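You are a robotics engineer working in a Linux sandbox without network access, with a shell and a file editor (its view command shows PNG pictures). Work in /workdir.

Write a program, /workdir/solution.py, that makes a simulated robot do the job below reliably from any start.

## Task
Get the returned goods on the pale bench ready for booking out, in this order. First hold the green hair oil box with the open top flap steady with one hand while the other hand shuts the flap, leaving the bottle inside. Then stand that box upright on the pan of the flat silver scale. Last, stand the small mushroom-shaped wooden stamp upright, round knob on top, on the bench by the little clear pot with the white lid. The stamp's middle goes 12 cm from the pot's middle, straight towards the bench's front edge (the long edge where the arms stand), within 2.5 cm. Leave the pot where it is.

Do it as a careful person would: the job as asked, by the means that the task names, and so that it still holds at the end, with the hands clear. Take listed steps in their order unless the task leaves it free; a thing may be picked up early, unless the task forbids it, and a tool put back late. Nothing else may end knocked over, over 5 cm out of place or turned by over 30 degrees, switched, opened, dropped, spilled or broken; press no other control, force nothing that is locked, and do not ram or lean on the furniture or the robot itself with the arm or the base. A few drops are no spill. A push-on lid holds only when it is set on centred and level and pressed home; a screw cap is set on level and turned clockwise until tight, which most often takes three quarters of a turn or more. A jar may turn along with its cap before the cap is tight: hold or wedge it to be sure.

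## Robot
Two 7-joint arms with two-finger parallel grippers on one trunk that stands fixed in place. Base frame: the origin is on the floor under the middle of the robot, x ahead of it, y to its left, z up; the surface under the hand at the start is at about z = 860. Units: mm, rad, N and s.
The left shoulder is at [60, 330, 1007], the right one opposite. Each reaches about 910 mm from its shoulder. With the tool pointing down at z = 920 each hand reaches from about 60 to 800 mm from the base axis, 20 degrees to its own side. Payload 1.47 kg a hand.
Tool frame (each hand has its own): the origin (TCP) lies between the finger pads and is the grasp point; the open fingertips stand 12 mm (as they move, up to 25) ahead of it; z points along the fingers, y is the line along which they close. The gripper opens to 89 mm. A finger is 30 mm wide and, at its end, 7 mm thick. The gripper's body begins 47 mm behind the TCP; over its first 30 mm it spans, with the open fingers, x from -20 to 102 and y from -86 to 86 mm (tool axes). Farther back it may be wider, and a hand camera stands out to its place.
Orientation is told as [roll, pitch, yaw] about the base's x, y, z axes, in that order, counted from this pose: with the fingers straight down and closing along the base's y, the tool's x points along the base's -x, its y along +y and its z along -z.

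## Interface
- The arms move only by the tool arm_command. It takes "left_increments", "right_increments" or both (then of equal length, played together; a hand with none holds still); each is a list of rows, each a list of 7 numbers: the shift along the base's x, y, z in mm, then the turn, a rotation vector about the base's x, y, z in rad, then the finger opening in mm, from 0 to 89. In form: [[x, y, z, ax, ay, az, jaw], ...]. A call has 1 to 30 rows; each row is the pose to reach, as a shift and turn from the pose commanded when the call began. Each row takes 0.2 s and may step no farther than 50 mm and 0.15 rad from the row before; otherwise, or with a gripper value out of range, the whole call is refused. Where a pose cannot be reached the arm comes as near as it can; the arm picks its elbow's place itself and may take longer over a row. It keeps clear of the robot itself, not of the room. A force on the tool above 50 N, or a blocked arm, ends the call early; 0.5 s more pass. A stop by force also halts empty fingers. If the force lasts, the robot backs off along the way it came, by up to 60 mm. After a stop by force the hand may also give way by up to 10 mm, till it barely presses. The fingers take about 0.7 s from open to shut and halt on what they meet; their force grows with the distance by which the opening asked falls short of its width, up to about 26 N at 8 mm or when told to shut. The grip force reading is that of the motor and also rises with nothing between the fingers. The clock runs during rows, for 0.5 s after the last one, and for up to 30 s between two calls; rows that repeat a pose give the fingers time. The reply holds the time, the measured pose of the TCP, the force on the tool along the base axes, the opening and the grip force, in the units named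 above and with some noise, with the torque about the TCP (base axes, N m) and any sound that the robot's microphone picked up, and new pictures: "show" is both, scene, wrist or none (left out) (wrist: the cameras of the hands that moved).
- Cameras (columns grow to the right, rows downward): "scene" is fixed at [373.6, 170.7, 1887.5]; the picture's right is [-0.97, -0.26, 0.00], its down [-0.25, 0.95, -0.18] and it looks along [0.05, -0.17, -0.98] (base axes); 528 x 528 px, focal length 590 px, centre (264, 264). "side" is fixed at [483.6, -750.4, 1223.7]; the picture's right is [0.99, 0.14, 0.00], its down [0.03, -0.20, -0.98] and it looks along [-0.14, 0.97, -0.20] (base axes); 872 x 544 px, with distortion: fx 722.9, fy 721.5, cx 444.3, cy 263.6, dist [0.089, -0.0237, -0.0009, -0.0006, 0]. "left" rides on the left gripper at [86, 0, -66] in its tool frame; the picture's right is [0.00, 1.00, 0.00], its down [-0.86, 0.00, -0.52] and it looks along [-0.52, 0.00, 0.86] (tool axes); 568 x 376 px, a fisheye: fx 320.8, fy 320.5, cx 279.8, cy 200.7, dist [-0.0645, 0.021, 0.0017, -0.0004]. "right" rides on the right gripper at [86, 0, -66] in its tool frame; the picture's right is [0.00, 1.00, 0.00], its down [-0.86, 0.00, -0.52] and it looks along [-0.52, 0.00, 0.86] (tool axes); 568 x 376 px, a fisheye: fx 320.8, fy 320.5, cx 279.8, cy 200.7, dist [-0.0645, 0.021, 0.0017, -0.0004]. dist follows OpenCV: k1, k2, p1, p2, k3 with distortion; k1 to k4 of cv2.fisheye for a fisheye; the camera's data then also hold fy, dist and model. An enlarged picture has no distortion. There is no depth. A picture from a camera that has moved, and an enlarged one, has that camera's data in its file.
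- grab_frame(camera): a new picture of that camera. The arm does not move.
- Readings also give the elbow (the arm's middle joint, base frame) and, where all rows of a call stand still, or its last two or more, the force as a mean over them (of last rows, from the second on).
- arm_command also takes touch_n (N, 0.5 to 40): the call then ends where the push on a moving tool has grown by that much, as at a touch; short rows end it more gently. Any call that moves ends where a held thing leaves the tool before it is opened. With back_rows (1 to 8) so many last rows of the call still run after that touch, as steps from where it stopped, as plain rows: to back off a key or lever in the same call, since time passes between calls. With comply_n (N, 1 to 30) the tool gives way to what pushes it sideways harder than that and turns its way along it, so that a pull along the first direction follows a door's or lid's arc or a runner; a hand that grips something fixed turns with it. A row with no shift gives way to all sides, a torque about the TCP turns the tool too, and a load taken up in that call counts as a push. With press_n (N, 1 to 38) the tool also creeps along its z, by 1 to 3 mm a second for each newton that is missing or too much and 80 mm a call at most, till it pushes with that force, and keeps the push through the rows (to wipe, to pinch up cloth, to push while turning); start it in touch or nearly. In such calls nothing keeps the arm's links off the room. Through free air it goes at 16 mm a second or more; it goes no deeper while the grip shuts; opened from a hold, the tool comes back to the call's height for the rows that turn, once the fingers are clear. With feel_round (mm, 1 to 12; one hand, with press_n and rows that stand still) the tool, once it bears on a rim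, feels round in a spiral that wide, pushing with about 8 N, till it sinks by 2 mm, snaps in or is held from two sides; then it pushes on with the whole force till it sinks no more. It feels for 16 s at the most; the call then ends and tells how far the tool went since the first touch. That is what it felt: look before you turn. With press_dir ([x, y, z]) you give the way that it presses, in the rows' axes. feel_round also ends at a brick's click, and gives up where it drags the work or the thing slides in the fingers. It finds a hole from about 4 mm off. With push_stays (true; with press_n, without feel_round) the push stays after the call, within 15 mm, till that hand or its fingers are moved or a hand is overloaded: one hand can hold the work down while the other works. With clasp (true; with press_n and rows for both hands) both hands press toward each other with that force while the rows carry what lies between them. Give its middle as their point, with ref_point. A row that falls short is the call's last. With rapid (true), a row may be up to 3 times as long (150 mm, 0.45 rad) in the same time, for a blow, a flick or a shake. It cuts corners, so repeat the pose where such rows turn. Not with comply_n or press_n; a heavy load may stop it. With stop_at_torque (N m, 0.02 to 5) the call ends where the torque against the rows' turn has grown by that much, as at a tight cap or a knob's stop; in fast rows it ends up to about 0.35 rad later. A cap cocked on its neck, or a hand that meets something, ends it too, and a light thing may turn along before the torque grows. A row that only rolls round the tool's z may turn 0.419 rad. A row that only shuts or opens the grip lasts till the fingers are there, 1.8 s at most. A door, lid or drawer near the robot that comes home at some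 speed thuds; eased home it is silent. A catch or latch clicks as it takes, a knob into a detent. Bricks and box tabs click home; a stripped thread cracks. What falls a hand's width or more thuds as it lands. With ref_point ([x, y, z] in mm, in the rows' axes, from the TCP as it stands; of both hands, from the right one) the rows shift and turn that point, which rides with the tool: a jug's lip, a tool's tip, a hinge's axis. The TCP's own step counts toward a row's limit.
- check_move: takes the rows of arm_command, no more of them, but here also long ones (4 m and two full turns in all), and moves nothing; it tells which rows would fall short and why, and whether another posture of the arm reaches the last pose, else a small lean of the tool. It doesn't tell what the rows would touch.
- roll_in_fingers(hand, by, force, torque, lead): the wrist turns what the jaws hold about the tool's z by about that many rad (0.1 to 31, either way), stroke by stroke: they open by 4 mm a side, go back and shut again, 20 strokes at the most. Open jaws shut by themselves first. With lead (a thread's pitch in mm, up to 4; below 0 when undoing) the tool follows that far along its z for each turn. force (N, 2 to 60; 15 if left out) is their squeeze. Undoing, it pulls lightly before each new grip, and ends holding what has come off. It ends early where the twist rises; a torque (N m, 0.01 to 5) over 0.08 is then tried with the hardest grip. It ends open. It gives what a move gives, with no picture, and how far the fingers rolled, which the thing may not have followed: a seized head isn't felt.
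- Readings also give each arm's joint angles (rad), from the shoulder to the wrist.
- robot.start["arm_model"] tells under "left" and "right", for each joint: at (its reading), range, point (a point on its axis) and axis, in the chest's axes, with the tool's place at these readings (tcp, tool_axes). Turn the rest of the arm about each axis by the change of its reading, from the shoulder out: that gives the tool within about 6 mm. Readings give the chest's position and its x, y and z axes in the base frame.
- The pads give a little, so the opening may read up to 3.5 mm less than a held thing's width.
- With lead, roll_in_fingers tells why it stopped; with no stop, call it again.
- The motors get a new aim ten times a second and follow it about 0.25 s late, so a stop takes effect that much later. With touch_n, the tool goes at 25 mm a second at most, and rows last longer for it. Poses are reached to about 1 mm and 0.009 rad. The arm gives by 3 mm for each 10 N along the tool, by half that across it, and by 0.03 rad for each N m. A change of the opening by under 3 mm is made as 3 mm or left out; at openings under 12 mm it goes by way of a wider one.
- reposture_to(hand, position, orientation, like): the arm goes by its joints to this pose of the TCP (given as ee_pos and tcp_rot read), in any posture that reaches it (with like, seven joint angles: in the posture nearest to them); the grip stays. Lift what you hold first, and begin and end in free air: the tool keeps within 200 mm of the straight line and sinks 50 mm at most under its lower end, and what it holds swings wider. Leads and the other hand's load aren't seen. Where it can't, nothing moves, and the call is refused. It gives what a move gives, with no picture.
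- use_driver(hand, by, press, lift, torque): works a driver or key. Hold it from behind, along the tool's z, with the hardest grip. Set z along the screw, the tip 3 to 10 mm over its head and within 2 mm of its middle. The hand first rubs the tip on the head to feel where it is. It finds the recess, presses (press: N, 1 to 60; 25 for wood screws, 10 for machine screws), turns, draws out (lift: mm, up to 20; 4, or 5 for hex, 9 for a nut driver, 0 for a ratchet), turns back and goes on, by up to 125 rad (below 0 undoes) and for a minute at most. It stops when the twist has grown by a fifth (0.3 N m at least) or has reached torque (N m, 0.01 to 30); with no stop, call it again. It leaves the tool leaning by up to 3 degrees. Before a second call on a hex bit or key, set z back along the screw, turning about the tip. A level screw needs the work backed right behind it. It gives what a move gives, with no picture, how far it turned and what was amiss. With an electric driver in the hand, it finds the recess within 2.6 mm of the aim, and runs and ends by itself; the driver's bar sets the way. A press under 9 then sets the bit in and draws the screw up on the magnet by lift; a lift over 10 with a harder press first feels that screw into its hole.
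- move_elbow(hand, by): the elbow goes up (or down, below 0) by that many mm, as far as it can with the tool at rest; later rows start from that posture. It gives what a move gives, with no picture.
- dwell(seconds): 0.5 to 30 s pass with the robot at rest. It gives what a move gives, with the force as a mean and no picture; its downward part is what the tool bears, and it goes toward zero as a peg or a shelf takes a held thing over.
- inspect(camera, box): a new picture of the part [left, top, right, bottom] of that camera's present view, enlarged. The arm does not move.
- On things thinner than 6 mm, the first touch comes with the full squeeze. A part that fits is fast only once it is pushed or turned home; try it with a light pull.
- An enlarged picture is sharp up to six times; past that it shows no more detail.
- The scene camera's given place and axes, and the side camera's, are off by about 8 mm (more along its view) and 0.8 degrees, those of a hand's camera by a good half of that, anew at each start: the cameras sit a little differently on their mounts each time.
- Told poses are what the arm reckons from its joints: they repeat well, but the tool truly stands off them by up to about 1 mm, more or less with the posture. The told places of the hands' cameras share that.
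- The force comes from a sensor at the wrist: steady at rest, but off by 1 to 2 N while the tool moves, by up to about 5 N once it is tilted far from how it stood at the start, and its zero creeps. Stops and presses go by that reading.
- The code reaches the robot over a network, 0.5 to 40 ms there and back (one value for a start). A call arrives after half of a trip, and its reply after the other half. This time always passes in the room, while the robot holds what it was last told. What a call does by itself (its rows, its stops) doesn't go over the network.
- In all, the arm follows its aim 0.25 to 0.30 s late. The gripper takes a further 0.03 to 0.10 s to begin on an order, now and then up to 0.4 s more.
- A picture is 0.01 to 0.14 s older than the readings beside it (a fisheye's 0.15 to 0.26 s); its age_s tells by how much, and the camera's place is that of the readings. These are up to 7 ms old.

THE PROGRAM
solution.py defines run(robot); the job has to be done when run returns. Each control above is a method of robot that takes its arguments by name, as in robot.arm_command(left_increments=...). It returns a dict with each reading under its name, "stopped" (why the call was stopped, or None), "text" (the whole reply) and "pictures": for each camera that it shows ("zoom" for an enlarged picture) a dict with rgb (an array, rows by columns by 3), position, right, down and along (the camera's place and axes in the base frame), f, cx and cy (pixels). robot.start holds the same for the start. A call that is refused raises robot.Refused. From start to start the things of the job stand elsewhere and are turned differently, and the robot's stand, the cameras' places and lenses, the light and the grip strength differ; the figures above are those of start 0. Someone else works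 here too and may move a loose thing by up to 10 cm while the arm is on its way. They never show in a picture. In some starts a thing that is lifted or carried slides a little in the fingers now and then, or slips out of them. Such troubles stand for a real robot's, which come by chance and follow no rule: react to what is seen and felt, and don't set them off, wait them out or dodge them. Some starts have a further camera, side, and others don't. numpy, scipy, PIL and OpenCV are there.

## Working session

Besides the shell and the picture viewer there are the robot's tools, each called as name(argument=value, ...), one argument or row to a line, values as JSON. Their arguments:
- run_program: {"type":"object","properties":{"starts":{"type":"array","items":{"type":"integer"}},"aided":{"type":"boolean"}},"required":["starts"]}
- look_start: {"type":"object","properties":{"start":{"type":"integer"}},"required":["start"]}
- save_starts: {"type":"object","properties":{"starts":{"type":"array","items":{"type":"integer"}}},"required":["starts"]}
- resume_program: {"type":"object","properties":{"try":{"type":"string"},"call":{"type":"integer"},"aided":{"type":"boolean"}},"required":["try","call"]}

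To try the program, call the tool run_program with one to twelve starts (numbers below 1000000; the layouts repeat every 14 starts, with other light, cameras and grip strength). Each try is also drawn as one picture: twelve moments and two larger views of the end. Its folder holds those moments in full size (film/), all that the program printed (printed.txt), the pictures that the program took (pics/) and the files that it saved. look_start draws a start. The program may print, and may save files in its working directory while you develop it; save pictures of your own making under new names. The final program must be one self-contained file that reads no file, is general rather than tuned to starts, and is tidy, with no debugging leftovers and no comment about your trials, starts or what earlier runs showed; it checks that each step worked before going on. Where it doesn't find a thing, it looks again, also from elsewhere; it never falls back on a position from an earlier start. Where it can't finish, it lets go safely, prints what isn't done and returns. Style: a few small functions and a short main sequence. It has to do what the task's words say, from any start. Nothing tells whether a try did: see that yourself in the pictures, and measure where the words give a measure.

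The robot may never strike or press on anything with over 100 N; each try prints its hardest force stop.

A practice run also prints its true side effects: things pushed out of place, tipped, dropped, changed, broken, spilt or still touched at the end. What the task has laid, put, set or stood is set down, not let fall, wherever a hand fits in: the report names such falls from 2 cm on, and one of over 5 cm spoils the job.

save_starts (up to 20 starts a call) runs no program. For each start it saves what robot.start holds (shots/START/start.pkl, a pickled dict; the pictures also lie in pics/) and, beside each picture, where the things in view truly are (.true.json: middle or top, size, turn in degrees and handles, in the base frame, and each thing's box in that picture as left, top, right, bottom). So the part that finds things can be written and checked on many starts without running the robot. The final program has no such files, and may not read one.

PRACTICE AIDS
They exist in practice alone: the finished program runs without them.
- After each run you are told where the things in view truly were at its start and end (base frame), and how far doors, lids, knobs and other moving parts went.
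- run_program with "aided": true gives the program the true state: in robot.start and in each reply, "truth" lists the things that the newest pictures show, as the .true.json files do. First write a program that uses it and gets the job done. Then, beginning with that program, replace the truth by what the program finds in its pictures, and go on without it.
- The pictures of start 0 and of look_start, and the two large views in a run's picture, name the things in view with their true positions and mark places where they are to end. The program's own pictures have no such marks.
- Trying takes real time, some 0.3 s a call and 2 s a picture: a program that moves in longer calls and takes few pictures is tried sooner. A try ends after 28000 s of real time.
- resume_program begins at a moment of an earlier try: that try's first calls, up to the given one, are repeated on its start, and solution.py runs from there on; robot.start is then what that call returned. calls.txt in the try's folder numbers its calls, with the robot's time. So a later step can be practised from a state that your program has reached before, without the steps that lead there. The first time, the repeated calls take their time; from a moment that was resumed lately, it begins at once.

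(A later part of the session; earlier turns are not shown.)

```bash
cd /workdir && cmp solution.py old/final_v1.py && wc solution.py && cat solution.py
```

```text
  819  4752 38391 solution.py
"""Shut the hair oil box, stand it on the scale, and stand the stamp in front of the pot.

Every round surveys the bench, falls back to the first step that the survey does not confirm, and does that step.
"""
from collections import namedtuple
from contextlib import suppress
from functools import partial
from itertools import chain, product

import cv2
import numpy as np
from scipy.spatial.transform import Rotation

# Places on the bench are complex numbers x + iy (mm); a turn is a complex number of length 1.
BENCH = 860.0
BOX_LENGTH, BOX_WIDTH, BOX_HEIGHT = 56.0, 45.0, 152.0
SCALE_LENGTH, SCALE_WIDTH, SCALE_HEIGHT = 220.0, 170.0, 18.0
PAN_TOP = BENCH + SCALE_HEIGHT
PAN, DISPLAY, TARE = 18, -84, -86 - 55j  # from the scale's middle, in its own axes
POT_RADIUS, POT_HEIGHT = 25.5, 43.0
KNOB_HEIGHT, KNOB_RADIUS = 61.0, 15.5
PIXEL = 2.0  # mm for each cell of a flattened picture

Thing = namedtuple('Thing', 'at turn score state floor', defaults=(None, BENCH))


def unit(angle):
    return np.exp(1j * np.asarray(angle, float))


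def circle(radius, count=24):
    return radius * unit(np.linspace(0, 2 * np.pi, count + 1))


def rectangle(length, width, rounding=0.0):
    x, y = length / 2 - rounding, width / 2 - rounding
    corners = [complex(*corner) + rounding * unit(np.pi / 2 * (quarter + part))
               for quarter, corner in enumerate([(x, y), (-x, y), (-x, -y), (x, -y)]) for part in np.linspace(0, 1, 4)]
    return np.array(corners + corners[:1])


def trace(*lines):
    """Evenly spaced points along the polylines, and the doubled direction of each point's normal."""
    points, normals = [], []
    for line in lines:
        run = np.r_[0, np.cumsum(abs(np.diff(line)) + 1e-9)]
        spaced = np.interp(np.linspace(0, run[-1], int(run[-1] / PIXEL) + 2), run, line)
        points.append((spaced[1:] + spaced[:-1]) / 2)
        normals.append(-unit(2 * np.angle(np.diff(spaced))))
    return np.concatenate(points), np.concatenate(normals)


def gap(points, thing, length, width):
    """How far points lie outside a thing's rectangle; negative inside."""
    local = (points - thing.at) / thing.turn
    x, y = abs(local.real) - length / 2, abs(local.imag) - width / 2
    return np.hypot(np.maximum(x, 0), np.maximum(y, 0)) + np.minimum(np.maximum(x, y), 0)


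def project(pic, at, z):
    """Columns and rows at which a picture shows these points."""
    rays = np.stack([at.real, at.imag, np.full(at.shape, z)], -1) - pic['position']
    x, y, depth = (rays @ np.array(pic[axis]) for axis in ('right', 'down', 'along'))
    slope = (x + 1j * y) / np.maximum(depth, 1)
    r = abs(slope) + 1e-9
    if pic.get('model') == 'fisheye':
        slope *= np.arctan(r) / r * np.polyval([*pic['dist'][::-1], 1], np.arctan(r) ** 2)
    elif 'dist' in pic:
        slope *= np.polyval([pic['dist'][1], pic['dist'][0], 1], r ** 2)
    columns, rows = pic['cx'] + pic['f'] * slope.real, pic['cy'] + pic.get('fy', pic['f']) * slope.imag
    return np.float32(columns - 0.5), np.float32(rows - 0.5)


class View:
    """A picture laid flat on the level plane at height z: its colours relative to the bench, and its edges."""

    def __init__(self, pic, z, centre, radius, blur=0.7):
        self.eye, self.eye_z, self.z = complex(*pic['position'][:2]), pic['position'][2], z
        self.corner = centre - radius * (1 + 1j)
        size = int(2 * radius / PIXEL)
        fine = (np.arange(2 * size) - 0.5) * PIXEL / 2
        image = np.dstack([pic['rgb'], np.ones(pic['rgb'].shape[:2])]).astype(np.float32)
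        flat = cv2.remap(image, *project(pic, self.corner + fine + 1j * fine[:, None], z), cv2.INTER_LINEAR)
        flat = cv2.resize(flat, (size, size), interpolation=cv2.INTER_AREA)
        self.seen = cv2.erode(flat[..., 3], np.ones((7, 7))) > 0.99
        pixels = pic['rgb'][::4, ::4].reshape(-1, 3)
        shade = pixels.sum(1)
        bench = np.median(pixels[shade >= np.median(shade)], axis=0)
        self.red, self.green, self.blue = np.moveaxis(np.log((flat[..., :3] + 15) / (bench + 15)), 2, 0) * self.seen
        self.light = (self.red + self.green + self.blue) / 3
        self.greenness, self.redness = self.green - (self.red + self.blue) / 2, self.red - self.blue
        layers = cv2.GaussianBlur(np.dstack([self.light, 2.5 * self.greenness, self.redness]), (0, 0), blur)
        down, across = np.gradient(layers, axis=(0, 1))
        squared = (across + 1j * down) ** 2
        energy = abs(squared).sum(2)
        strongest = cv2.dilate(energy, np.ones((5, 5)))
        inner, grain = cv2.erode(np.uint8(self.seen), np.ones((7, 7))), (0.01 / blur) ** 2
        self.contrast = inner * np.sqrt(energy)
        self.edges = inner * squared.sum(2) / np.sqrt((energy + grain) * (strongest + grain))

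    def cast(self, at, z):
        """Where points at height z appear on this plane."""
        return self.eye + (at - self.eye) * (self.eye_z - self.z) / (self.eye_z - z)

    def sample(self, layer, at):
        cell = (np.asarray(at) - self.corner) / PIXEL
        rows, columns = (np.clip(np.rint(part).astype(int), 0, len(layer) - 1) for part in (cell.imag, cell.real))
        return layer[rows, columns]

    def median(self, layer, at):
        return np.median(self.sample(layer, at))

    def support(self, points, normals):
        """How well the picture's edges follow each point of a traced line, up to 1."""
        return (self.sample(self.edges, points) * normals.conj()).real

    def shows(self, *lines):
        """How well the picture's edges follow these polylines, given a little play."""
        points, normals = trace(*lines)
        return max(self.support(points + play, normals).mean() for play in [0, *circle(2.2, 8)])

    def outlines(self, shapes, angles, count):
        """The places and turns at which one of these closed lines fits the edges best."""
        reach = int(max(abs(shape).max() for shape in shapes) / PIXEL) + 2
        parts = [np.float32(self.edges.real), np.float32(self.edges.imag)]
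        best, turns = np.zeros(self.seen.shape), np.ones(self.seen.shape, complex)
        for (points, normals), turn in product(map(trace, shapes), unit(np.radians(angles))):
            cells = points * turn / PIXEL + reach * (1 + 1j)
            kernel = np.zeros((2 * reach + 1,) * 2, complex)
            np.add.at(kernel, (np.rint(cells.imag).astype(int), np.rint(cells.real).astype(int)), normals * turn ** 2)
            fit = sum(cv2.filter2D(part, -1, np.float32(weights), borderType=cv2.BORDER_CONSTANT)
                      for part, weights in zip(parts, (kernel.real, kernel.imag))) / len(points)
            turns[fit > best] = turn
            best = np.maximum(best, fit)
        rows, columns = np.nonzero((best == cv2.dilate(best, np.ones((7, 7)))) & (best > 0.3))
        order = np.argsort(-best[rows, columns])[:count]
        return [Thing(self.corner + PIXEL * complex(column, row), turns[row, column], best[row, column])
                for row, column in zip(rows[order], columns[order])]


def best_of(things, least):
    return max((thing for thing in things if thing.score > least), key=lambda thing: thing.score, default=None)


def flap_evidence(view, box):
    """How clearly a raised flap shows on the side 1j * box.turn, over the opening or by its edges beyond the rim."""
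    covered = np.mean(view.sample(view.light, box.at + box.turn * (np.linspace(-22, 22, 12) + 17j)) > -0.7)
    raised, evidence = BOX_WIDTH * np.array([0, 1, 1, 0]), []
    for angle in np.radians(np.arange(60, 150, 2)):
        corners = BOX_LENGTH / 2 * np.array([-1, -1, 1, 1]) + 1j * (BOX_WIDTH / 2 - raised * np.cos(angle))
        points, normals = trace(view.cast(box.at + box.turn * corners, view.z + raised * np.sin(angle)))
        beyond = gap(points, box, BOX_LENGTH, BOX_WIDTH) > 4
        evidence.append(np.mean(beyond * (view.support(points, normals) - 0.2)))
    return covered + max(evidence)


def find_box(pic, centre, radius, floors=(BENCH, PAN_TOP)):
    """The box by its top: dark round a cap when open, green when shut. A raised flap's hinge is at 1j * turn."""
    shapes = [size * rectangle(BOX_LENGTH, BOX_WIDTH) for size in (0.95, 1, 1.05)]
    margin = trace(rectangle(BOX_LENGTH - 9, BOX_WIDTH - 9))[0]
    views = {floor: View(pic, floor + BOX_HEIGHT, centre, radius + BOX_LENGTH) for floor in floors}
    found = []
    for floor, view in views.items():
        for box in view.outlines(shapes, range(-90, 90, 3), 60):
            inside = box.at + box.turn * margin
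            dark = np.mean(view.sample(view.light, inside) < -0.8)
            if dark > 0.4 and view.shows(view.cast(box.at + circle(12), view.z - 8)) > 0.45:
                found.append(box._replace(state='open', floor=floor, score=box.score + 0.1))
            elif 0 < view.median(view.greenness, inside) < 0.18 and view.median(view.green - view.red, inside) > 0.035:
                found.append(box._replace(state='shut' if dark < 0.15 else 'open', floor=floor))
    box = best_of(found, 0.47)
    return box and max(box, box._replace(turn=-box.turn), key=lambda way: flap_evidence(views[box.floor], way))


def find_ajar(pic, box):
    """From beyond a narrow side, a dark wedge under a flap that is not home; gives the box, with its hinge found."""
    out = box.turn * np.sign(((complex(*pic['position'][:2]) - box.at) / box.turn).real)
    across = np.linspace(-19, 19, 77)[:, None]
    places = box.at + out * (BOX_LENGTH / 2 + np.linspace(-12, 18, 61) + 1j * across)
    light = np.log(np.float32(pic['rgb']).mean(axis=2) + 15)
    strip = cv2.remap(light, *project(pic, places, box.floor + BOX_HEIGHT), cv2.INTER_LINEAR)
    dark = cv2.blur(strip, (3, 9))[:, :-16] < np.median(strip[12:-12, -16:]) - 0.45
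    return box._replace(turn=out if np.sum(dark * across) < 0 else -out) if dark.sum() > 12 else None


def find_scale(pic, centre, radius):
    """The scale by its outline; the display and the tare button mark its near end."""
    view = View(pic, PAN_TOP, centre, radius + SCALE_LENGTH / 2, blur=1.1)
    found = []
    shapes = [rectangle(SCALE_LENGTH - less, SCALE_WIDTH - less, 22) for less in (1, 7)]
    for scale in view.outlines(shapes, range(-90, 90, 2), 3):
        marks = {turn: view.shows(scale.at + turn * (DISPLAY + rectangle(26, 60)), scale.at + turn * (TARE + circle(9)))
                 for turn in (scale.turn, -scale.turn)}
        turn = max(marks, key=marks.get)
        if marks[turn] > 0.2:
            found.append(scale._replace(turn=turn))
    return best_of(found, 0.55)


def find_pot(pic, centre, radius):
    """The pot by its round white lid."""
    view = View(pic, BENCH + POT_HEIGHT, centre, radius)
    found = []
    for pot in view.outlines([circle(POT_RADIUS)], [0], 8):
        lid = pot.at + circle(POT_RADIUS / 2)
        if view.median(view.light, lid) > -0.15 and abs(view.median(view.redness, lid)) < 0.2:
            found.append(pot)
    return best_of(found, 0.6)


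def stamp_parts(tipping):
    """Base, neck and knob of a stamp tipped over by this rotation vector, as (places, heights) about its knob."""
    def rings(*levels):
        return [(z, point) for z, radius in levels for point in circle(radius, 12)]
    parts = ([(z, point) for z in (3, 18) for point in rectangle(30, 60)], rings((18, 8), (42, 7)),
             rings((42, 7), (54, 13.5), (62, KNOB_RADIUS), (70, 13.5), (76, 7)))
    parts = [Rotation.from_rotvec(tipping).apply([(point.real, point.imag, z - KNOB_HEIGHT) for z, point in part])
             for part in parts]
    knob = BENCH + (KNOB_RADIUS if any(tipping) else KNOB_HEIGHT)
    return [(part[:, 0] + 1j * part[:, 1], part[:, 2] + knob) for part in parts]


def fit_stamp(view, blob, parts, turn):
    """Lay a stamp's shadow over a blob of the view; gives the knob's place and how well the two overlap."""
    def middle(mask):
        return PIXEL * np.mean(columns + 1j * rows) if len(rows) else 0

    left, top, width, height = cv2.boundingRect(blob)
    blob = np.pad(blob[top:top + height, left:left + width], 30)
    corner = view.corner + PIXEL * complex(left - 30, top - 30)
    at = corner + middle(blob)
    for _ in range(3):
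        shadow = np.zeros_like(blob)
        for places, heights in parts:
            cells = (view.cast(at + turn * places, heights) - corner) / PIXEL
            cv2.fillConvexPoly(shadow, cv2.convexHull(np.int32(16 * np.c_[cells.real, cells.imag])), 1, shift=4)
        at += middle(blob) - middle(shadow)
    return Thing(at, turn, (shadow & blob).sum() / (shadow | blob).sum())


def stamp_blobs(view):
    """Patches of a stamp's size and colour: of its wood alone, and with its red rubber and white label."""
    warm = abs(view.red - view.green - 0.38) < 0.23
    wood, with_rubber = (np.uint8(warm & (view.green - view.blue > least)) for least in (0.12, -0.1))
    label = cv2.dilate(with_rubber, np.ones((15, 15))) & (view.light > 0.12)
    for mask in (wood, cv2.morphologyEx(with_rubber | label, cv2.MORPH_CLOSE, np.ones((7, 7)))):
        count, numbers, sizes, _ = cv2.connectedComponentsWithStats(mask)
        yield from (np.uint8(numbers == number) for number in range(1, count)
                    if 1200 < sizes[number, cv2.CC_STAT_AREA] * PIXEL ** 2 < 5500)


def find_stamp(pic, centre, radius):
    """The stamp by its colour and shape, upright or lying; a lying one's knob points along turn."""
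    view = View(pic, BENCH + 20, centre, radius + KNOB_HEIGHT)
    postures = [('upright', stamp_parts([0, 0, 0]), 1), ('lying', stamp_parts([0, np.pi / 2, 0]), 1),
                ('lying', stamp_parts([1.92, 0, 0]), 1j)]
    found = [fit_stamp(view, blob, parts, turn * way)._replace(state=state, turn=turn) for blob in stamp_blobs(view)
             for state, parts, way in postures for turn in unit(np.radians(np.arange(0, 360, 8)))]
    return best_of([stamp for stamp in found if abs(stamp.at - centre) < radius], 0.7)


def find_outlines(pic, centre, radius):
    """Points on the outlines of whatever is on the bench round a place."""
    view = View(pic, BENCH, centre, radius, blur=1.1)
    rows, columns = np.nonzero(view.contrast > 0.05)
    return view.corner + PIXEL * (columns + 1j * rows)[::5]


def find_edge(pic, centre, radius):
    """The bench's front edge, a long step from dark to pale ahead of the robot; turn points out over it."""
    view = View(pic, BENCH, centre, radius)
    light = np.where(view.seen, view.light, np.nan)
    turns, offsets = unit(np.radians(np.arange(-40, 41))), np.arange(150, 450, 3)
    lines = offsets[:, None] + 1j * np.arange(-350, 351, 10)
    inside, outside = (view.sample(light, turns[:, None, None] * (lines + side)) for side in (4, -4))
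    fit = np.mean((abs(inside) < 0.4) & (inside - outside > 0.2), axis=2)
    turn, offset = np.unravel_index(fit.argmax(), fit.shape)
    return best_of([Thing(turns[turn] * offsets[offset], -turns[turn], fit.max())], 0.45)

SHOULDER = 60 + 330j
< truncated lines 284-493 >
...ng:
                    yield thing

    def look_at(self, finder, thing, arm, aside):
        """Confirm and measure a thing from above where it is thought to be, or from a little aside."""
        for _ in range(4):
            self.other(arm).park()
            if not arm.hover(thing.at + aside):
                arm = self.other(arm)
                continue
            self.close_ups[finder] = arm.picture()
            aim, thing = thing.at, finder(self.close_ups[finder], thing.at, 130)
            if not thing or abs(thing.at - aim) < 20:
                return thing
        return None

    def locate(self, finder, last, arm):
        guesses = chain([last] if last else [], self.sightings(finder))
        looks = (self.look_at(finder, guess, arm, aside) for guess in guesses for aside in (0, -60))
        return next(filter(None, looks), None)

    def survey(self):
        self.edge = self.edge or next(self.sightings(find_edge), None)
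        self.pot = self.locate(find_pot, self.pot, self.right)
        self.stamp = self.locate(find_stamp, self.stamp, self.right)
        self.scale = self.locate(find_scale, self.scale, self.left)
        self.box = self.locate(find_box, self.box, self.left)
        need(box=self.box, scale=self.scale)
        on_scale = gap(self.box.at, self.scale, SCALE_LENGTH, SCALE_WIDTH) < 0
        self.box = self.box._replace(floor=PAN_TOP if on_scale else BENCH)
        self.flap_home = self.box.state == 'shut' and self.flap_lies_flat()

    def flap_lies_flat(self):
        """From above, a flap that has sprung up a little looks shut; look under it from the side."""
        self.right.park()
        self.left.hover(self.box.at - 130 * unit(aligned(np.angle(self.box.turn), self.left.bearing(self.box.at))))
        ajar = find_ajar(self.left.picture(), self.box)
        self.box = ajar or self.box
        return not ajar

    def steps_confirmed(self):
        """How many of the job's steps, in their order, the last survey shows to be done."""
        stamp_stands = self.stamp and self.pot and self.edge and self.stamp.state == 'upright'
        return [self.flap_home, abs(self.box.at - self.pan) < 25,
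                bool(stamp_stands) and abs(self.stamp.at - self.stamp_goal) < 12, False].index(False)

    @property
    def pan(self):
        return self.scale.at + PAN * self.scale.turn

    @property
    def stamp_goal(self):
        return self.pot.at + STAMP_OFFSET * self.edge.turn

    def obstacles(self):
        """What the stamp and the hand that takes it must keep clear of, as (thing, length, width, top)."""
        return [(self.box, BOX_LENGTH, BOX_WIDTH, self.box.floor + BOX_HEIGHT),
                (self.scale, SCALE_LENGTH, SCALE_WIDTH, PAN_TOP),
                (self.pot, 2 * POT_RADIUS, 2 * POT_RADIUS, BENCH + POT_HEIGHT)]

    def clutter(self):
        """Anything else round the stamp, as one obstacle of many points and of a guessed height."""
        points = find_outlines(self.close_ups[find_stamp], self.stamp.at, 105)
        for known in [(self.stamp, 50, 70), *self.obstacles()]:
            points = points[gap(points, *known[:3]) > 15]
        return [(Thing(points[:, None, None], 1, 0), 0, 0, BENCH + 110)]


def route(start, goal, obstacles, berth):
    """The places along the best way with one bend that keeps a berth from the obstacles."""
    spread = np.arange(-240, 241, 15)
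    bends = ((start + goal) / 2 + spread + 1j * spread[:, None]).ravel()
    cost = 0.02 * abs(bends - (start + goal) / 2)
    for end in (start, goal):
        points = np.linspace(end, bends, 40)
        cost += abs(bends - end)
        for obstacle in obstacles:
            gaps = gap(points, *obstacle[:3])
            wanted = np.minimum(berth, gaps[0] + 0.2 * abs(points - end))
            cost += 0.05 * abs(bends - end) * np.mean(np.maximum(wanted - gaps, 0) ** 2, axis=0)
    return [start, bends[cost.argmin()], goal]


def room(poses, obstacles):
    """The least distance between the hand and the obstacles on a way through these poses."""
    x, y, z, heading, lean = np.array(between(poses[0], poses, 20, 0.2)).T[..., None]
    up, across, out, radius = HAND_BALLS.T
    places = x + 1j * y + unit(heading) * (up * np.cos(lean) + out * np.sin(lean) + 1j * across)
    heights = z + up * np.sin(lean) - out * np.cos(lean)
    return min(np.min(np.hypot(gap(places, *shape).clip(0), (heights - top).clip(0)) - radius, initial=np.inf)
               for *shape, top in obstacles)


def choose(plans, obstacles, clutter):
    """Of (cost, arm, poses), the arm and poses that cost least, have room and are in reach."""
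    rated = []
    for cost, arm, poses in plans:
        poses = way_in(poses[0]) + poses + way_in(poses[-1])[::-1]
        clearance = room(poses, obstacles)
        if clearance > -5:
            rated.append((cost + max(22 - clearance, 0) / 8 + max(15 - room(poses, clutter), 0) / 12, arm, poses))
    for _, arm, poses in sorted(rated, key=lambda plan: plan[0]):
        if arm.reaches(*poses):
            return arm, poses[3:-3]
    raise Failure('no hand has the room and the reach to take the stamp')


def approach(cell, arm, eye, finder, thing, grip):
    """Bring a hand up to a thing, looking again at every stage; False if the thing seems to have been moved.

    The doubt does not count a second time where a new survey has found the thing in the same place.
    """
    confirmed, cell.doubted = abs(thing.at - cell.doubted) < 8, np.inf
    for stage, step in zip(way_in(grip), (40, 25, 25)):
        arm.move(stage, step=step)
        seen = finder(eye.picture(), thing.at, 50)
        if not (seen and seen.state == thing.state and abs(seen.at - thing.at) < 18 or confirmed):
            cell.doubted = thing.at
            arm.rise()
            return False
    return True


def hold_pose(box):
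    """From the front, with the fingers on the box's narrow sides and the camera clear of its top."""
    return pose(box.at - 13j * box.turn, box.floor + 70, np.angle(1j * box.turn), 1.31)


def flap_sweep(box, arm):
    """Poses that take the shut fingers down behind the flap and fold it forward over the opening."""
    hinge, top = 1j * box.turn, box.floor + BOX_HEIGHT + FINGERTIP
    heading = aligned(np.angle(box.turn), arm.bearing(box.at))
    angles = np.radians(range(100, 20, -15))
    arc = zip(BOX_WIDTH / 2 + 8 - 33 * np.cos(angles), 1 + 33 * np.sin(angles))
    way = [(62, CLEAR - top), (62, 25), *arc, (-8, 11)]
    return [pose(box.at + out * hinge, top + up, heading, 0) for out, up in way]


def press_flap(box, arm):
    """Fold the flap down; True once the fingers feel it level with the box's top."""
    sweep, level = flap_sweep(box, arm), box.floor + BOX_HEIGHT + FINGERTIP + 1
    arm.jaw = 0
    arm.move(sweep[0])
    arm.feel(*sweep[1:], force=7)
    for force in (6, 10, 14):
        arm.feel(arm.height(level - 8), force=force, step=1)
        if abs(arm.read('ee_pos')[2] - level) < 2.5 and abs(arm.at - box.at) < BOX_WIDTH / 2:
            return True
        arm.move(arm.height(level + 12), sweep[-1], step=5)
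    return False


def take_box(arm, floor):
    """Slide the fingers down over the box's top and grip its broad faces, lightly enough not to crush it."""
    arm.feel(arm.height(floor + BOX_GRIP), step=3)
    return arm.grip(BOX_WIDTH - 6)


def box_stages(cell, arm, goal):
    """Short steps to the goal, low over what is below, with the fingers ahead of and behind the box.

    A dip ahead of the scale's rim makes a box that has slid down in the fingers touch the bench there.
    """
    button = cell.scale._replace(at=cell.scale.at + TARE * cell.scale.turn)
    obstacles = [(thing, size, size) for thing, size in ((button, 18), (cell.stamp, 62), (cell.pot, 51)) if thing]
    way, stages = route(arm.at, goal, obstacles, 55), [arm.pose]
    for start, end in zip(way, way[1:]):
        heading = aligned(np.angle(1j * (end - start)), (stages[-1][3] + arm.bearing(end)) / 2)
        places = np.linspace(start, end, int(abs(end - start) / 25) + 2)
        for place, following in zip(places, np.r_[places[1:], end]):
            over_scale = min(gap(np.array([place, following]), cell.scale, SCALE_LENGTH, SCALE_WIDTH)) < 45
            stage = pose(place, (PAN_TOP if over_scale else BENCH) + BOX_GRIP + 16, heading, 0)
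            if len(stages) > 1 and stage[2] > stages[-1][2]:
                stages.append(stages[-1] - pose(0j, 12, 0, 0))
            stages.append(stage)
    return [arm.height(stages[1][2])] + stages[1:]


def carry_box(arm, stages, empty):
    """Go through the stages, feeling the box's weight after each; False if it has slid down to the bench.

    By or on the scale, where it might not stand by itself, it is kept between the fingers and taken again.
    """
    slips = 0
    arm.move(stages[0], step=5)
    for stage in stages:
        while not arm.feel(stage) or arm.load() < empty + 1:
            slips += 1
            if slips > 4 or not arm.holding or stage[2] < PAN_TOP + BOX_GRIP:
                return False
            arm.grip(BOX_WIDTH + 4)
            if not take_box(arm, BENCH):
                return False
            arm.move(arm.height(stage[2]), step=5)
    return True


def move_box(cell, goal, turn=None):
    """Take the box by its top, carry it to the goal and stand it there, turned as given."""
    box = cell.box
    arm = min(cell.arms, key=lambda arm: max(abs(at - arm.shoulder) for at in (box.at, goal)))
    grip = pose(box.at, box.floor + BOX_GRIP, aligned(np.angle(box.turn), arm.bearing(box.at)), 0)
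    cell.other(arm).park()
    arm.jaw = BOX_WIDTH + 35
    if not approach(cell, arm, arm, partial(find_box, floors=[box.floor]), box, grip):
        return False
    stages, empty = box_stages(cell, arm, goal), arm.load()
    if turn:
        stages.append(pose(goal, stages[-1][2], grip[3] + np.angle(turn / box.turn), 0))
    carried = take_box(arm, box.floor) and carry_box(arm, stages, empty)
    cell.box = box._replace(at=arm.at)
    arm.set_down()
    return carried


def shut_flap(cell):
    """Hold the box with one hand while the other shuts its flap.

    A box whose flap has sprung up again on the way is first brought back to where both hands could work on it.
    """
    box = cell.box
    holders = [arm for arm in sorted(cell.arms, key=lambda arm: arm.side * box.turn.real)
               if arm.reaches(*way_in(hold_pose(box)), hold_pose(box))
               and cell.other(arm).reaches(*flap_sweep(box, cell.other(arm)))]
    if cell.held_box and box.state == 'shut' and (box.floor > BENCH or not holders):
        move_box(cell, cell.held_box.at, cell.held_box.turn)
        return False
    if not holders:
        raise Failure('the hands cannot both reach the box')
    holder, pusher = holders[0], cell.other(holders[0])
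    holder.park()
    finder = partial(find_box, floors=[box.floor])
    if not (pusher.hover(box.at) and approach(cell, holder, pusher, finder, box, hold_pose(box))):
        return False
    shut = holder.feel(hold_pose(box)) and holder.grip(BOX_LENGTH - 6) and press_flap(box, pusher)
    cell.held_box = box
    pusher.rise()
    holder.release()
    holder.rise()
    return shut


def weigh_box(cell):
    """Stand the shut box on the scale's pan."""
    return move_box(cell, cell.pan)


def move_stamp(cell, plans):
    """Take the stamp by its knob, lead it through the poses of the best plan and set it down."""
    arm, (grip, *carry) = choose(plans, cell.obstacles(), cell.clutter())
    cell.other(arm).park()
    arm.jaw = 66
    if not approach(cell, arm, arm, find_stamp, cell.stamp, grip):
        return False
    carried = (arm.feel(grip) and arm.grip(2 * KNOB_RADIUS - 5)
               and arm.feel(arm.height(carry[0][2]), *carry, force=4))
    cell.stamp = cell.stamp._replace(at=arm.at)
    arm.set_down()
    return carried


def carrying_plans(cell):
    """Ways to carry the upright stamp to its place, low over the bench and as nearly along the fingers as may be."""
    way, z = route(cell.stamp.at, cell.stamp_goal, cell.obstacles(), 55), BENCH + KNOB_HEIGHT - 3
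    for arm, swing, lean in product(cell.arms, np.arange(-0.8, 0.85, 0.1), (0.2, 0.35, 0.55, 0.8, 1)):
        headings = arm.bearing(np.array(way)) + swing
        askew = abs(np.sin(headings - np.angle(way[-1] - way[0]))).mean()
        poses = [pose(at, z + 14, heading, lean) for at, heading in zip(way, headings)]
        yield askew + 0.5 * abs(swing) + abs(lean - 0.55), arm, [pose(way[0], z, headings[0], lean), *poses]


def righting_plans(cell):
    """Ways to take a fallen stamp's knob from above, turn it to suit the arm and swing its foot down under it.

    One that lies too far off for that is drawn nearer instead.
    """
    at = cell.stamp.at
    for arm, swing, lean in product(cell.arms, np.arange(-1.2, 1.25, 0.2), (-0.25, 0, 0.3, 0.6)):
        start = arm.bearing(at) + np.angle(cell.stamp.turn / unit(arm.bearing(at)))
        heading = arm.bearing(at) + swing
        knobs = [pose(at, BENCH + KNOB_RADIUS, start, lean)]
        if lean > 0:
            knobs.append(pose(at - 90 * unit(heading), BENCH + KNOB_RADIUS + 12, heading, lean))
        else:
            for tilt in np.linspace(0, 1.25 - lean, 6):
                z = BENCH + KNOB_HEIGHT * np.sin(tilt) + KNOB_RADIUS * np.cos(tilt) + 24 - 8 * tilt
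                knobs.append(pose(at, z, heading, lean + tilt))
        cost = abs(swing) + abs(heading - start) / 2 + 2 * lean + 3 * (lean > 0)
        yield cost, arm, [backed(knob, 13) for knob in knobs]


def place_stamp(cell):
    """Stand the stamp in front of the pot; one that lies is first stood up where it is."""
    need(stamp=cell.stamp, pot=cell.pot, edge=cell.edge)
    if cell.stamp.state == 'upright':
        return move_stamp(cell, carrying_plans(cell))
    move_stamp(cell, righting_plans(cell))
    return False


def let_go(cell):
    for arm in sorted(cell.arms, key=lambda arm: arm.holding):
        try:
            if arm.holding:
                arm.set_down()
            arm.park()
        except (Failure, cell.robot.Refused) as trouble:
            print(f'The {arm.name} hand could not be moved clear: {trouble}.')


def run(robot):
    steps = [(shut_flap, "shutting the box's flap"), (weigh_box, 'standing the box on the scale'),
             (place_stamp, 'standing the stamp by the pot')]
    cell, done, failures = Cell(robot), 0, 0
    for rounds_left in range(ROUNDS, -1, -1):
        try:
            cell.survey()
            done = min(done, cell.steps_confirmed())
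            if done == len(steps) or not rounds_left:
                break
            done += steps[done][0](cell)
        except (Failure, robot.Refused) as trouble:
            print(f'Trouble: {trouble}.')
            failures += 1
            if failures == 3:
                break
            let_go(cell)
    let_go(cell)
    print('Not done: ' + ', '.join(name for _, name in steps[done:]) + '.' if steps[done:] else 'Done.')
```

run_program(
  starts=[315,316,317,318,319,320,321],
)

```text
start 315: the program ran to its end; ended at 292 s after 197 calls; force stops 0; side effects: none; picture: runs/036_start315/film.png
truly, at the start (base frame, mm): returned hair oil box middle [460.0, 100.0, 936.0], turned 0.0 degrees; hair oil box flap middle [460.0, 126.0, 1037.0], turned to 100.0 degrees (shut 0.0, open 160.0); check scale pan top [648.0, 250.0, 878.0], turned -90.0 degrees; rubber stamp middle [642.0, 100.0, 899.0], turned -90.0 degrees; bench front strip top [420.0, -50.0, 860.0], turned -90.0 degrees; hair oil flask middle [460.0, 100.0, 933.0], turned 0.0 degrees; check scale tare button middle [544.0, 195.0, 879.0], slid to -0.0 (shut 0.0, open 2.0)
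truly, at the end (base frame, mm): returned hair oil box middle [650.0, 249.0, 954.0], turned -95.0 degrees; hair oil box flap middle [648.0, 249.0, 1030.0], turned to -0.0 degrees (shut 0.0, open 160.0); check scale pan top [648.0, 250.0, 878.0], turned -90.0 degrees; rubber stamp middle [479.0, -193.0, 899.0], turned -105.0 degrees; bench front strip top [420.0, -50.0, 860.0], turned -90.0 degrees; check scale tare button middle [544.0, 195.0, 879.0], slid to -0.0 (shut 0.0, open 2.0); hair oil flask middle [650.0, 249.0, 951.0], turned -96.0 degrees; sample pot lid middle [600.0, -190.0, 897.0], turned -90.0 degrees; sample pot middle [600.0, -190.0, 880.0], turned -90.0 degrees; return slip card middle [490.0, 500.0, 860.0], turned -90.0 degrees; check scale middle [630.0, 250.0, 869.0], turned -90.0 degrees
truly, parts that move: hair oil box flap turns from 0 (shut) to 160 (open) degrees: 100 at the start, -0 to 100 on the way, -0 at the end; check scale tare button slides from 0 (shut) to 2 (open) mm: -0 at the start, -0 to -0 on the way, -0 at the end; copper brown shampoo bottle pump slides from 0 (shut) to 8 (open) mm: -0 at the start, -0 to -0 on the way, -0 at the end; slate blue tester bottle pump slides from 0 (shut) to 8 (open) mm: -0 at the start, -0 to -0 on the way, -0 at the end; green print key slides from 0 (shut) to 4 (open) mm: -0 at the start, -0 to -0 on the way, -0 at the end; ticket station power switch turns from -8 (shut) to 8 (open) degrees: 8 at the start, 8 to 8 on the way, 8 at the end; ticket roll lid turns from 0 (shut) to 105 (open) degrees: -0 at the start, -0 to -0 on the way, -0 at the end
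Done.

start 316: the program ran to its end; ended at 307 s after 197 calls; force stops 0; side effects: none; picture: runs/036_start316/film.png
truly, at the start (base frame, mm): returned hair oil box middle [460.0, 150.0, 936.0], turned 0.0 degrees; hair oil box flap middle [460.0, 176.0, 1037.0], turned to 100.0 degrees (shut 0.0, open 160.0); check scale pan top [648.0, 300.0, 878.0], turned -90.0 degrees; rubber stamp middle [712.0, 79.0, 899.0], turned -90.0 degrees; bench front strip top [420.0, 0.0, 860.0], turned -90.0 degrees; hair oil flask middle [460.0, 150.0, 933.0], turned 0.0 degrees; check scale tare button middle [544.0, 245.0, 879.0], slid to -0.0 (shut 0.0, open 2.0)
truly, at the end (base frame, mm): returned hair oil box middle [650.0, 302.0, 954.0], turned -23.0 degrees; hair oil box flap middle [649.0, 300.0, 1030.0], turned to -0.0 degrees (shut 0.0, open 160.0); check scale pan top [648.0, 300.0, 878.0], turned -90.0 degrees; rubber stamp middle [478.0, -133.0, 899.0], turned -97.0 degrees; bench front strip top [420.0, 0.0, 860.0], turned -90.0 degrees; check scale tare button middle [544.0, 245.0, 879.0], slid to -0.0 (shut 0.0, open 2.0); hair oil flask middle [649.0, 301.0, 951.0], turned -22.0 degrees; sample pot lid middle [600.0, -140.0, 897.0], turned -90.0 degrees; check scale middle [630.0, 300.0, 869.0], turned -90.0 degrees; sample pot middle [600.0, -140.0, 880.0], turned -90.0 degrees
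truly, parts that move: hair oil box flap turns from 0 (shut) to 160 (open) degrees: 100 at the start, -0 to 100 on the way, -0 at the end; check scale tare button slides from 0 (shut) to 2 (open) mm: -0 at the start, -0 to -0 on the way, -0 at the end; slate blue tester bottle pump slides from 0 (shut) to 8 (open) mm: -0 at the start, -0 to -0 on the way, -0 at the end; copper brown shampoo bottle pump slides from 0 (shut) to 8 (open) mm: -0 at the start, -0 to -0 on the way, -0 at the end; green print key slides from 0 (shut) to 4 (open) mm: -0 at the start, -0 to -0 on the way, -0 at the end; ticket station power switch turns from -8 (shut) to 8 (open) degrees: 8 at the start, 8 to 8 on the way, 8 at the end; ticket roll lid turns from 0 (shut) to 105 (open) degrees: -0 at the start, -0 to -0 on the way, -0 at the end
Done.

start 317: the program ran to its end; ended at 297 s after 201 calls; force stops 0; side effects: none; picture: runs/036_start317/film.png
truly, at the start (base frame, mm): returned hair oil box middle [410.0, 100.0, 936.0], turned 0.0 degrees; hair oil box flap middle [410.0, 126.0, 1037.0], turned to 100.0 degrees (shut 0.0, open 160.0); check scale pan top [598.0, 250.0, 878.0], turned -90.0 degrees; rubber stamp middle [720.0, 208.0, 899.0], turned -90.0 degrees; bench front strip top [370.0, -50.0, 860.0], turned -90.0 degrees; hair oil flask middle [410.0, 100.0, 933.0], turned 0.0 degrees; check scale tare button middle [494.0, 195.0, 879.0], slid to -0.0 (shut 0.0, open 2.0); sample pot lid middle [550.0, -190.0, 897.0], turned -90.0 degrees
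truly, at the end (base frame, mm): returned hair oil box middle [598.0, 252.0, 954.0], turned -23.0 degrees; hair oil box flap middle [597.0, 251.0, 1030.0], turned to -0.0 degrees (shut 0.0, open 160.0); check scale pan top [598.0, 250.0, 878.0], turned -90.0 degrees; rubber stamp middle [431.0, -190.0, 899.0], turned -134.0 degrees; bench front strip top [370.0, -50.0, 860.0], turned -90.0 degrees; hair oil flask middle [597.0, 254.0, 951.0], turned -23.0 degrees; check scale tare button middle [494.0, 195.0, 879.0], slid to -0.0 (shut 0.0, open 2.0); sample pot lid middle [550.0, -190.0, 897.0], turned -90.0 degrees; sample pot middle [550.0, -190.0, 880.0], turned -90.0 degrees; check scale middle [580.0, 250.0, 869.0], turned -90.0 degrees; return slip card middle [440.0, 500.0, 860.0], turned -90.0 degrees; old yellow offer ticket middle [580.0, 420.0, 860.0], turned -102.0 degrees
truly, parts that move: hair oil box flap turns from 0 (shut) to 160 (open) degrees: 100 at the start, -0 to 100 on the way, -0 at the end; check scale tare button slides from 0 (shut) to 2 (open) mm: -0 at the start, -0 to -0 on the way, -0 at the end; copper brown shampoo bottle pump slides from 0 (shut) to 8 (open) mm: -0 at the start, -0 to -0 on the way, -0 at the end; slate blue tester bottle pump slides from 0 (shut) to 8 (open) mm: -0 at the start, -0 to -0 on the way, -0 at the end; green print key slides from 0 (shut) to 4 (open) mm: -0 at the start, -0 to -0 on the way, -0 at the end; ticket roll lid turns from 0 (shut) to 105 (open) degrees: -0 at the start, -0 to -0 on the way, -0 at the end; ticket station power switch turns from -8 (shut) to 8 (open) degrees: 8 at the start, 8 to 8 on the way, 8 at the end
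Done.

start 318: the program ran to its end; ended at 252 s after 161 calls; force stops 0; side effects: none; picture: runs/036_start318/film.png
truly, at the start (base frame, mm): returned hair oil box middle [410.0, 150.0, 936.0], turned 0.0 degrees; hair oil box flap middle [410.0, 176.0, 1037.0], turned to 100.0 degrees (shut 0.0, open 160.0); check scale pan top [598.0, 300.0, 878.0], turned -90.0 degrees; rubber stamp middle [703.0, 107.0, 899.0], turned -90.0 degrees; bench front strip top [370.0, 0.0, 860.0], turned -90.0 degrees; hair oil flask middle [410.0, 150.0, 933.0], turned 0.0 degrees; sample pot lid middle [550.0, -140.0, 897.0], turned -90.0 degrees; check scale tare button middle [494.0, 245.0, 879.0], slid to -0.0 (shut 0.0, open 2.0); sample pot middle [550.0, -140.0, 880.0], turned -90.0 degrees
truly, at the end (base frame, mm): returned hair oil box middle [598.0, 303.0, 954.0], turned -25.0 degrees; hair oil box flap middle [597.0, 301.0, 1030.0], turned to -0.0 degrees (shut 0.0, open 160.0); check scale pan top [598.0, 300.0, 878.0], turned -90.0 degrees; rubber stamp middle [431.0, -142.0, 899.0], turned -97.0 degrees; bench front strip top [370.0, 0.0, 860.0], turned -90.0 degrees; check scale tare button middle [494.0, 245.0, 879.0], slid to -0.0 (shut 0.0, open 2.0); hair oil flask middle [597.0, 303.0, 951.0], turned -25.0 degrees; sample pot lid middle [550.0, -140.0, 897.0], turned -90.0 degrees; check scale middle [580.0, 300.0, 869.0], turned -90.0 degrees; sample pot middle [550.0, -140.0, 880.0], turned -90.0 degrees; return slip card middle [440.0, 550.0, 860.0], turned -90.0 degrees; orange conditioner tube middle [660.0, -489.0, 963.0], turned -90.0 degrees; old yellow offer ticket middle [580.0, 470.0, 860.0], turned -102.0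 degrees
truly, parts that move: hair oil box flap turns from 0 (shut) to 160 (open) degrees: 100 at the start, -0 to 100 on the way, -0 at the end; check scale tare button slides from 0 (shut) to 2 (open) mm: -0 at the start, -0 to -0 on the way, -0 at the end; copper brown shampoo bottle pump slides from 0 (shut) to 8 (open) mm: -0 at the start, -0 to -0 on the way, -0 at the end; slate blue tester bottle pump slides from 0 (shut) to 8 (open) mm: -0 at the start, -0 to -0 on the way, -0 at the end; green print key slides from 0 (shut) to 4 (open) mm: -0 at the start, -0 to -0 on the way, -0 at the end; ticket station power switch turns from -8 (shut) to 8 (open) degrees: 8 at the start, 8 to 8 on the way, 8 at the end; ticket roll lid turns from 0 (shut) to 105 (open) degrees: -0 at the start, -0 to -0 on the way, -0 at the end
Done.

start 319: the program ran to its end; ended at 255 s after 164 calls; force stops 0; side effects: none; picture: runs/036_start319/film.png
truly, at the start (base frame, mm): returned hair oil box middle [410.0, 100.0, 936.0], turned 0.0 degrees; hair oil box flap middle [410.0, 126.0, 1037.0], turned to 100.0 degrees (shut 0.0, open 160.0); check scale pan top [598.0, 250.0, 878.0], turned -90.0 degrees; rubber stamp middle [706.0, 6.0, 899.0], turned -90.0 degrees; bench front strip top [370.0, -50.0, 860.0], turned -90.0 degrees; hair oil flask middle [410.0, 100.0, 933.0], turned 0.0 degrees; sample pot lid middle [550.0, -190.0, 897.0], turned -90.0 degrees; check scale tare button middle [494.0, 195.0, 879.0], slid to -0.0 (shut 0.0, open 2.0); sample pot middle [550.0, -190.0, 880.0], turned -90.0 degrees; check scale middle [580.0, 250.0, 869.0], turned -90.0 degrees
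truly, at the end (base frame, mm): returned hair oil box middle [600.0, 245.0, 954.0], turned -24.0 degrees; hair oil box flap middle [599.0, 244.0, 1030.0], turned to -0.0 degrees (shut 0.0, open 160.0); check scale pan top [598.0, 250.0, 878.0], turned -90.0 degrees; rubber stamp middle [430.0, -189.0, 899.0], turned -97.0 degrees; bench front strip top [370.0, -50.0, 860.0], turned -90.0 degrees; check scale tare button middle [494.0, 195.0, 879.0], slid to -0.0 (shut 0.0, open 2.0); sample pot lid middle [550.0, -190.0, 897.0], turned -90.0 degrees; sample pot middle [550.0, -190.0, 880.0], turned -90.0 degrees; check scale middle [580.0, 250.0, 869.0], turned -90.0 degrees; return slip card middle [440.0, 500.0, 860.0], turned -90.0 degrees; old yellow offer ticket middle [580.0, 420.0, 860.0], turned -102.0 degrees
truly, parts that move: hair oil box flap turns from 0 (shut) to 160 (open) degrees: 100 at the start, -0 to 100 on the way, -0 at the end; check scale tare button slides from 0 (shut) to 2 (open) mm: -0 at the start, -0 to -0 on the way, -0 at the end; copper brown shampoo bottle pump slides from 0 (shut) to 8 (open) mm: -0 at the start, -0 to -0 on the way, -0 at the end; slate blue tester bottle pump slides from 0 (shut) to 8 (open) mm: -0 at the start, -0 to -0 on the way, -0 at the end; green print key slides from 0 (shut) to 4 (open) mm: -0 at the start, -0 to -0 on the way, -0 at the end; ticket station power switch turns from -8 (shut) to 8 (open) degrees: 8 at the start, 8 to 8 on the way, 8 at the end; ticket roll lid turns from 0 (shut) to 105 (open) degrees: -0 at the start, -0 to -0 on the way, -0 at the end; conditioner flip lid turns from 0 (shut) to 150 (open) degrees: -0 at the start, -0 to -0 on the way, -0 at the end
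Done.

start 320: the program ran to its end; ended at 255 s after 167 calls; force stops 0; side effects: none; picture: runs/036_start320/film.png
truly, at the start (base frame, mm): returned hair oil box middle [460.0, 100.0, 936.0], turned 0.0 degrees; hair oil box flap middle [460.0, 126.0, 1037.0], turned to 100.0 degrees (shut 0.0, open 160.0); check scale pan top [648.0, 250.0, 878.0], turned -90.0 degrees; rubber stamp middle [715.0, 109.0, 899.0], turned -90.0 degrees; bench front strip top [420.0, -50.0, 860.0], turned -90.0 degrees; hair oil flask middle [460.0, 100.0, 933.0], turned 0.0 degrees; sample pot lid middle [600.0, -190.0, 897.0], turned -90.0 degrees; sample pot middle [600.0, -190.0, 880.0], turned -90.0 degrees
truly, at the end (base frame, mm): returned hair oil box middle [651.0, 249.0, 954.0], turned -25.0 degrees; hair oil box flap middle [650.0, 248.0, 1030.0], turned to -0.0 degrees (shut 0.0, open 160.0); check scale pan top [648.0, 250.0, 878.0], turned -90.0 degrees; rubber stamp middle [479.0, -190.0, 899.0], turned -105.0 degrees; bench front strip top [420.0, -50.0, 860.0], turned -90.0 degrees; check scale tare button middle [544.0, 195.0, 879.0], slid to -0.0 (shut 0.0, open 2.0); hair oil flask middle [650.0, 250.0, 951.0], turned -25.0 degrees; sample pot lid middle [600.0, -190.0, 897.0], turned -90.0 degrees; sample pot middle [600.0, -190.0, 880.0], turned -90.0 degrees; return slip card middle [490.0, 500.0, 860.0], turned -90.0 degrees; check scale middle [630.0, 250.0, 869.0], turned -90.0 degrees
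truly, parts that move: hair oil box flap turns from 0 (shut) to 160 (open) degrees: 100 at the start, -0 to 100 on the way, -0 at the end; check scale tare button slides from 0 (shut) to 2 (open) mm: -0 at the start, -0 to -0 on the way, -0 at the end; copper brown shampoo bottle pump slides from 0 (shut) to 8 (open) mm: -0 at the start, -0 to -0 on the way, -0 at the end; slate blue tester bottle pump slides from 0 (shut) to 8 (open) mm: -0 at the start, -0 to -0 on the way, -0 at the end; green print key slides from 0 (shut) to 4 (open) mm: -0 at the start, -0 to -0 on the way, -0 at the end; ticket roll lid turns from 0 (shut) to 105 (open) degrees: -0 at the start, -0 to -0 on the way, -0 at the end; ticket station power switch turns from -8 (shut) to 8 (open) degrees: 8 at the start, 8 to 8 on the way, 8 at the end
Done.

start 321: the program ran to its end; ended at 247 s after 164 calls; force stops 0; side effects: none; picture: runs/036_start321/film.png
truly, at the start (base frame, mm): returned hair oil box middle [410.0, 100.0, 936.0], turned 0.0 degrees; hair oil box flap middle [410.0, 126.0, 1037.0], turned to 100.0 degrees (shut 0.0, open 160.0); check scale pan top [598.0, 250.0, 878.0], turned -90.0 degrees; rubber stamp middle [614.0, 86.0, 899.0], turned -90.0 degrees; bench front strip top [370.0, -50.0, 860.0], turned -90.0 degrees; hair oil flask middle [410.0, 100.0, 933.0], turned 0.0 degrees; sample pot lid middle [550.0, -190.0, 897.0], turned -90.0 degrees; sample pot middle [550.0, -190.0, 880.0], turned -90.0 degrees; check scale tare button middle [494.0, 195.0, 879.0], slid to -0.0 (shut 0.0, open 2.0); check scale middle [580.0, 250.0, 869.0], turned -90.0 degrees
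truly, at the end (base frame, mm): returned hair oil box middle [601.0, 245.0, 954.0], turned -96.0 degrees; hair oil box flap middle [599.0, 245.0, 1030.0], turned to -0.0 degrees (shut 0.0, open 160.0); check scale pan top [598.0, 250.0, 878.0], turned -90.0 degrees; rubber stamp middle [429.0, -187.0, 899.0], turned -106.0 degrees; bench front strip top [370.0, -50.0, 860.0], turned -90.0 degrees; hair oil flask middle [600.0, 245.0, 951.0], turned -96.0 degrees; check scale tare button middle [494.0, 195.0, 879.0], slid to -0.0 (shut 0.0, open 2.0); sample pot lid middle [550.0, -190.0, 897.0], turned -90.0 degrees; sample pot middle [550.0, -190.0, 880.0], turned -90.0 degrees; check scale middle [580.0, 250.0, 869.0], turned -90.0 degrees; return slip card middle [440.0, 500.0, 860.0], turned -90.0 degrees; old yellow offer ticket middle [580.0, 420.0, 860.0], turned -102.0 degrees
truly, parts that move: hair oil box flap turns from 0 (shut) to 160 (open) degrees: 100 at the start, -0 to 100 on the way, -0 at the end; check scale tare button slides from 0 (shut) to 2 (open) mm: -0 at the start, -0 to -0 on the way, -0 at the end; slate blue tester bottle pump slides from 0 (shut) to 8 (open) mm: -0 at the start, -0 to -0 on the way, -0 at the end; copper brown shampoo bottle pump slides from 0 (shut) to 8 (open) mm: -0 at the start, -0 to -0 on the way, -0 at the end; green print key slides from 0 (shut) to 4 (open) mm: -0 at the start, -0 to -0 on the way, -0 at the end; ticket station power switch turns from -8 (shut) to 8 (open) degrees: 8 at the start, 8 to 8 on the way, 8 at the end; ticket roll lid turns from 0 (shut) to 105 (open) degrees: -0 at the start, -0 to -0 on the way, -0 at the end
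Done.
```

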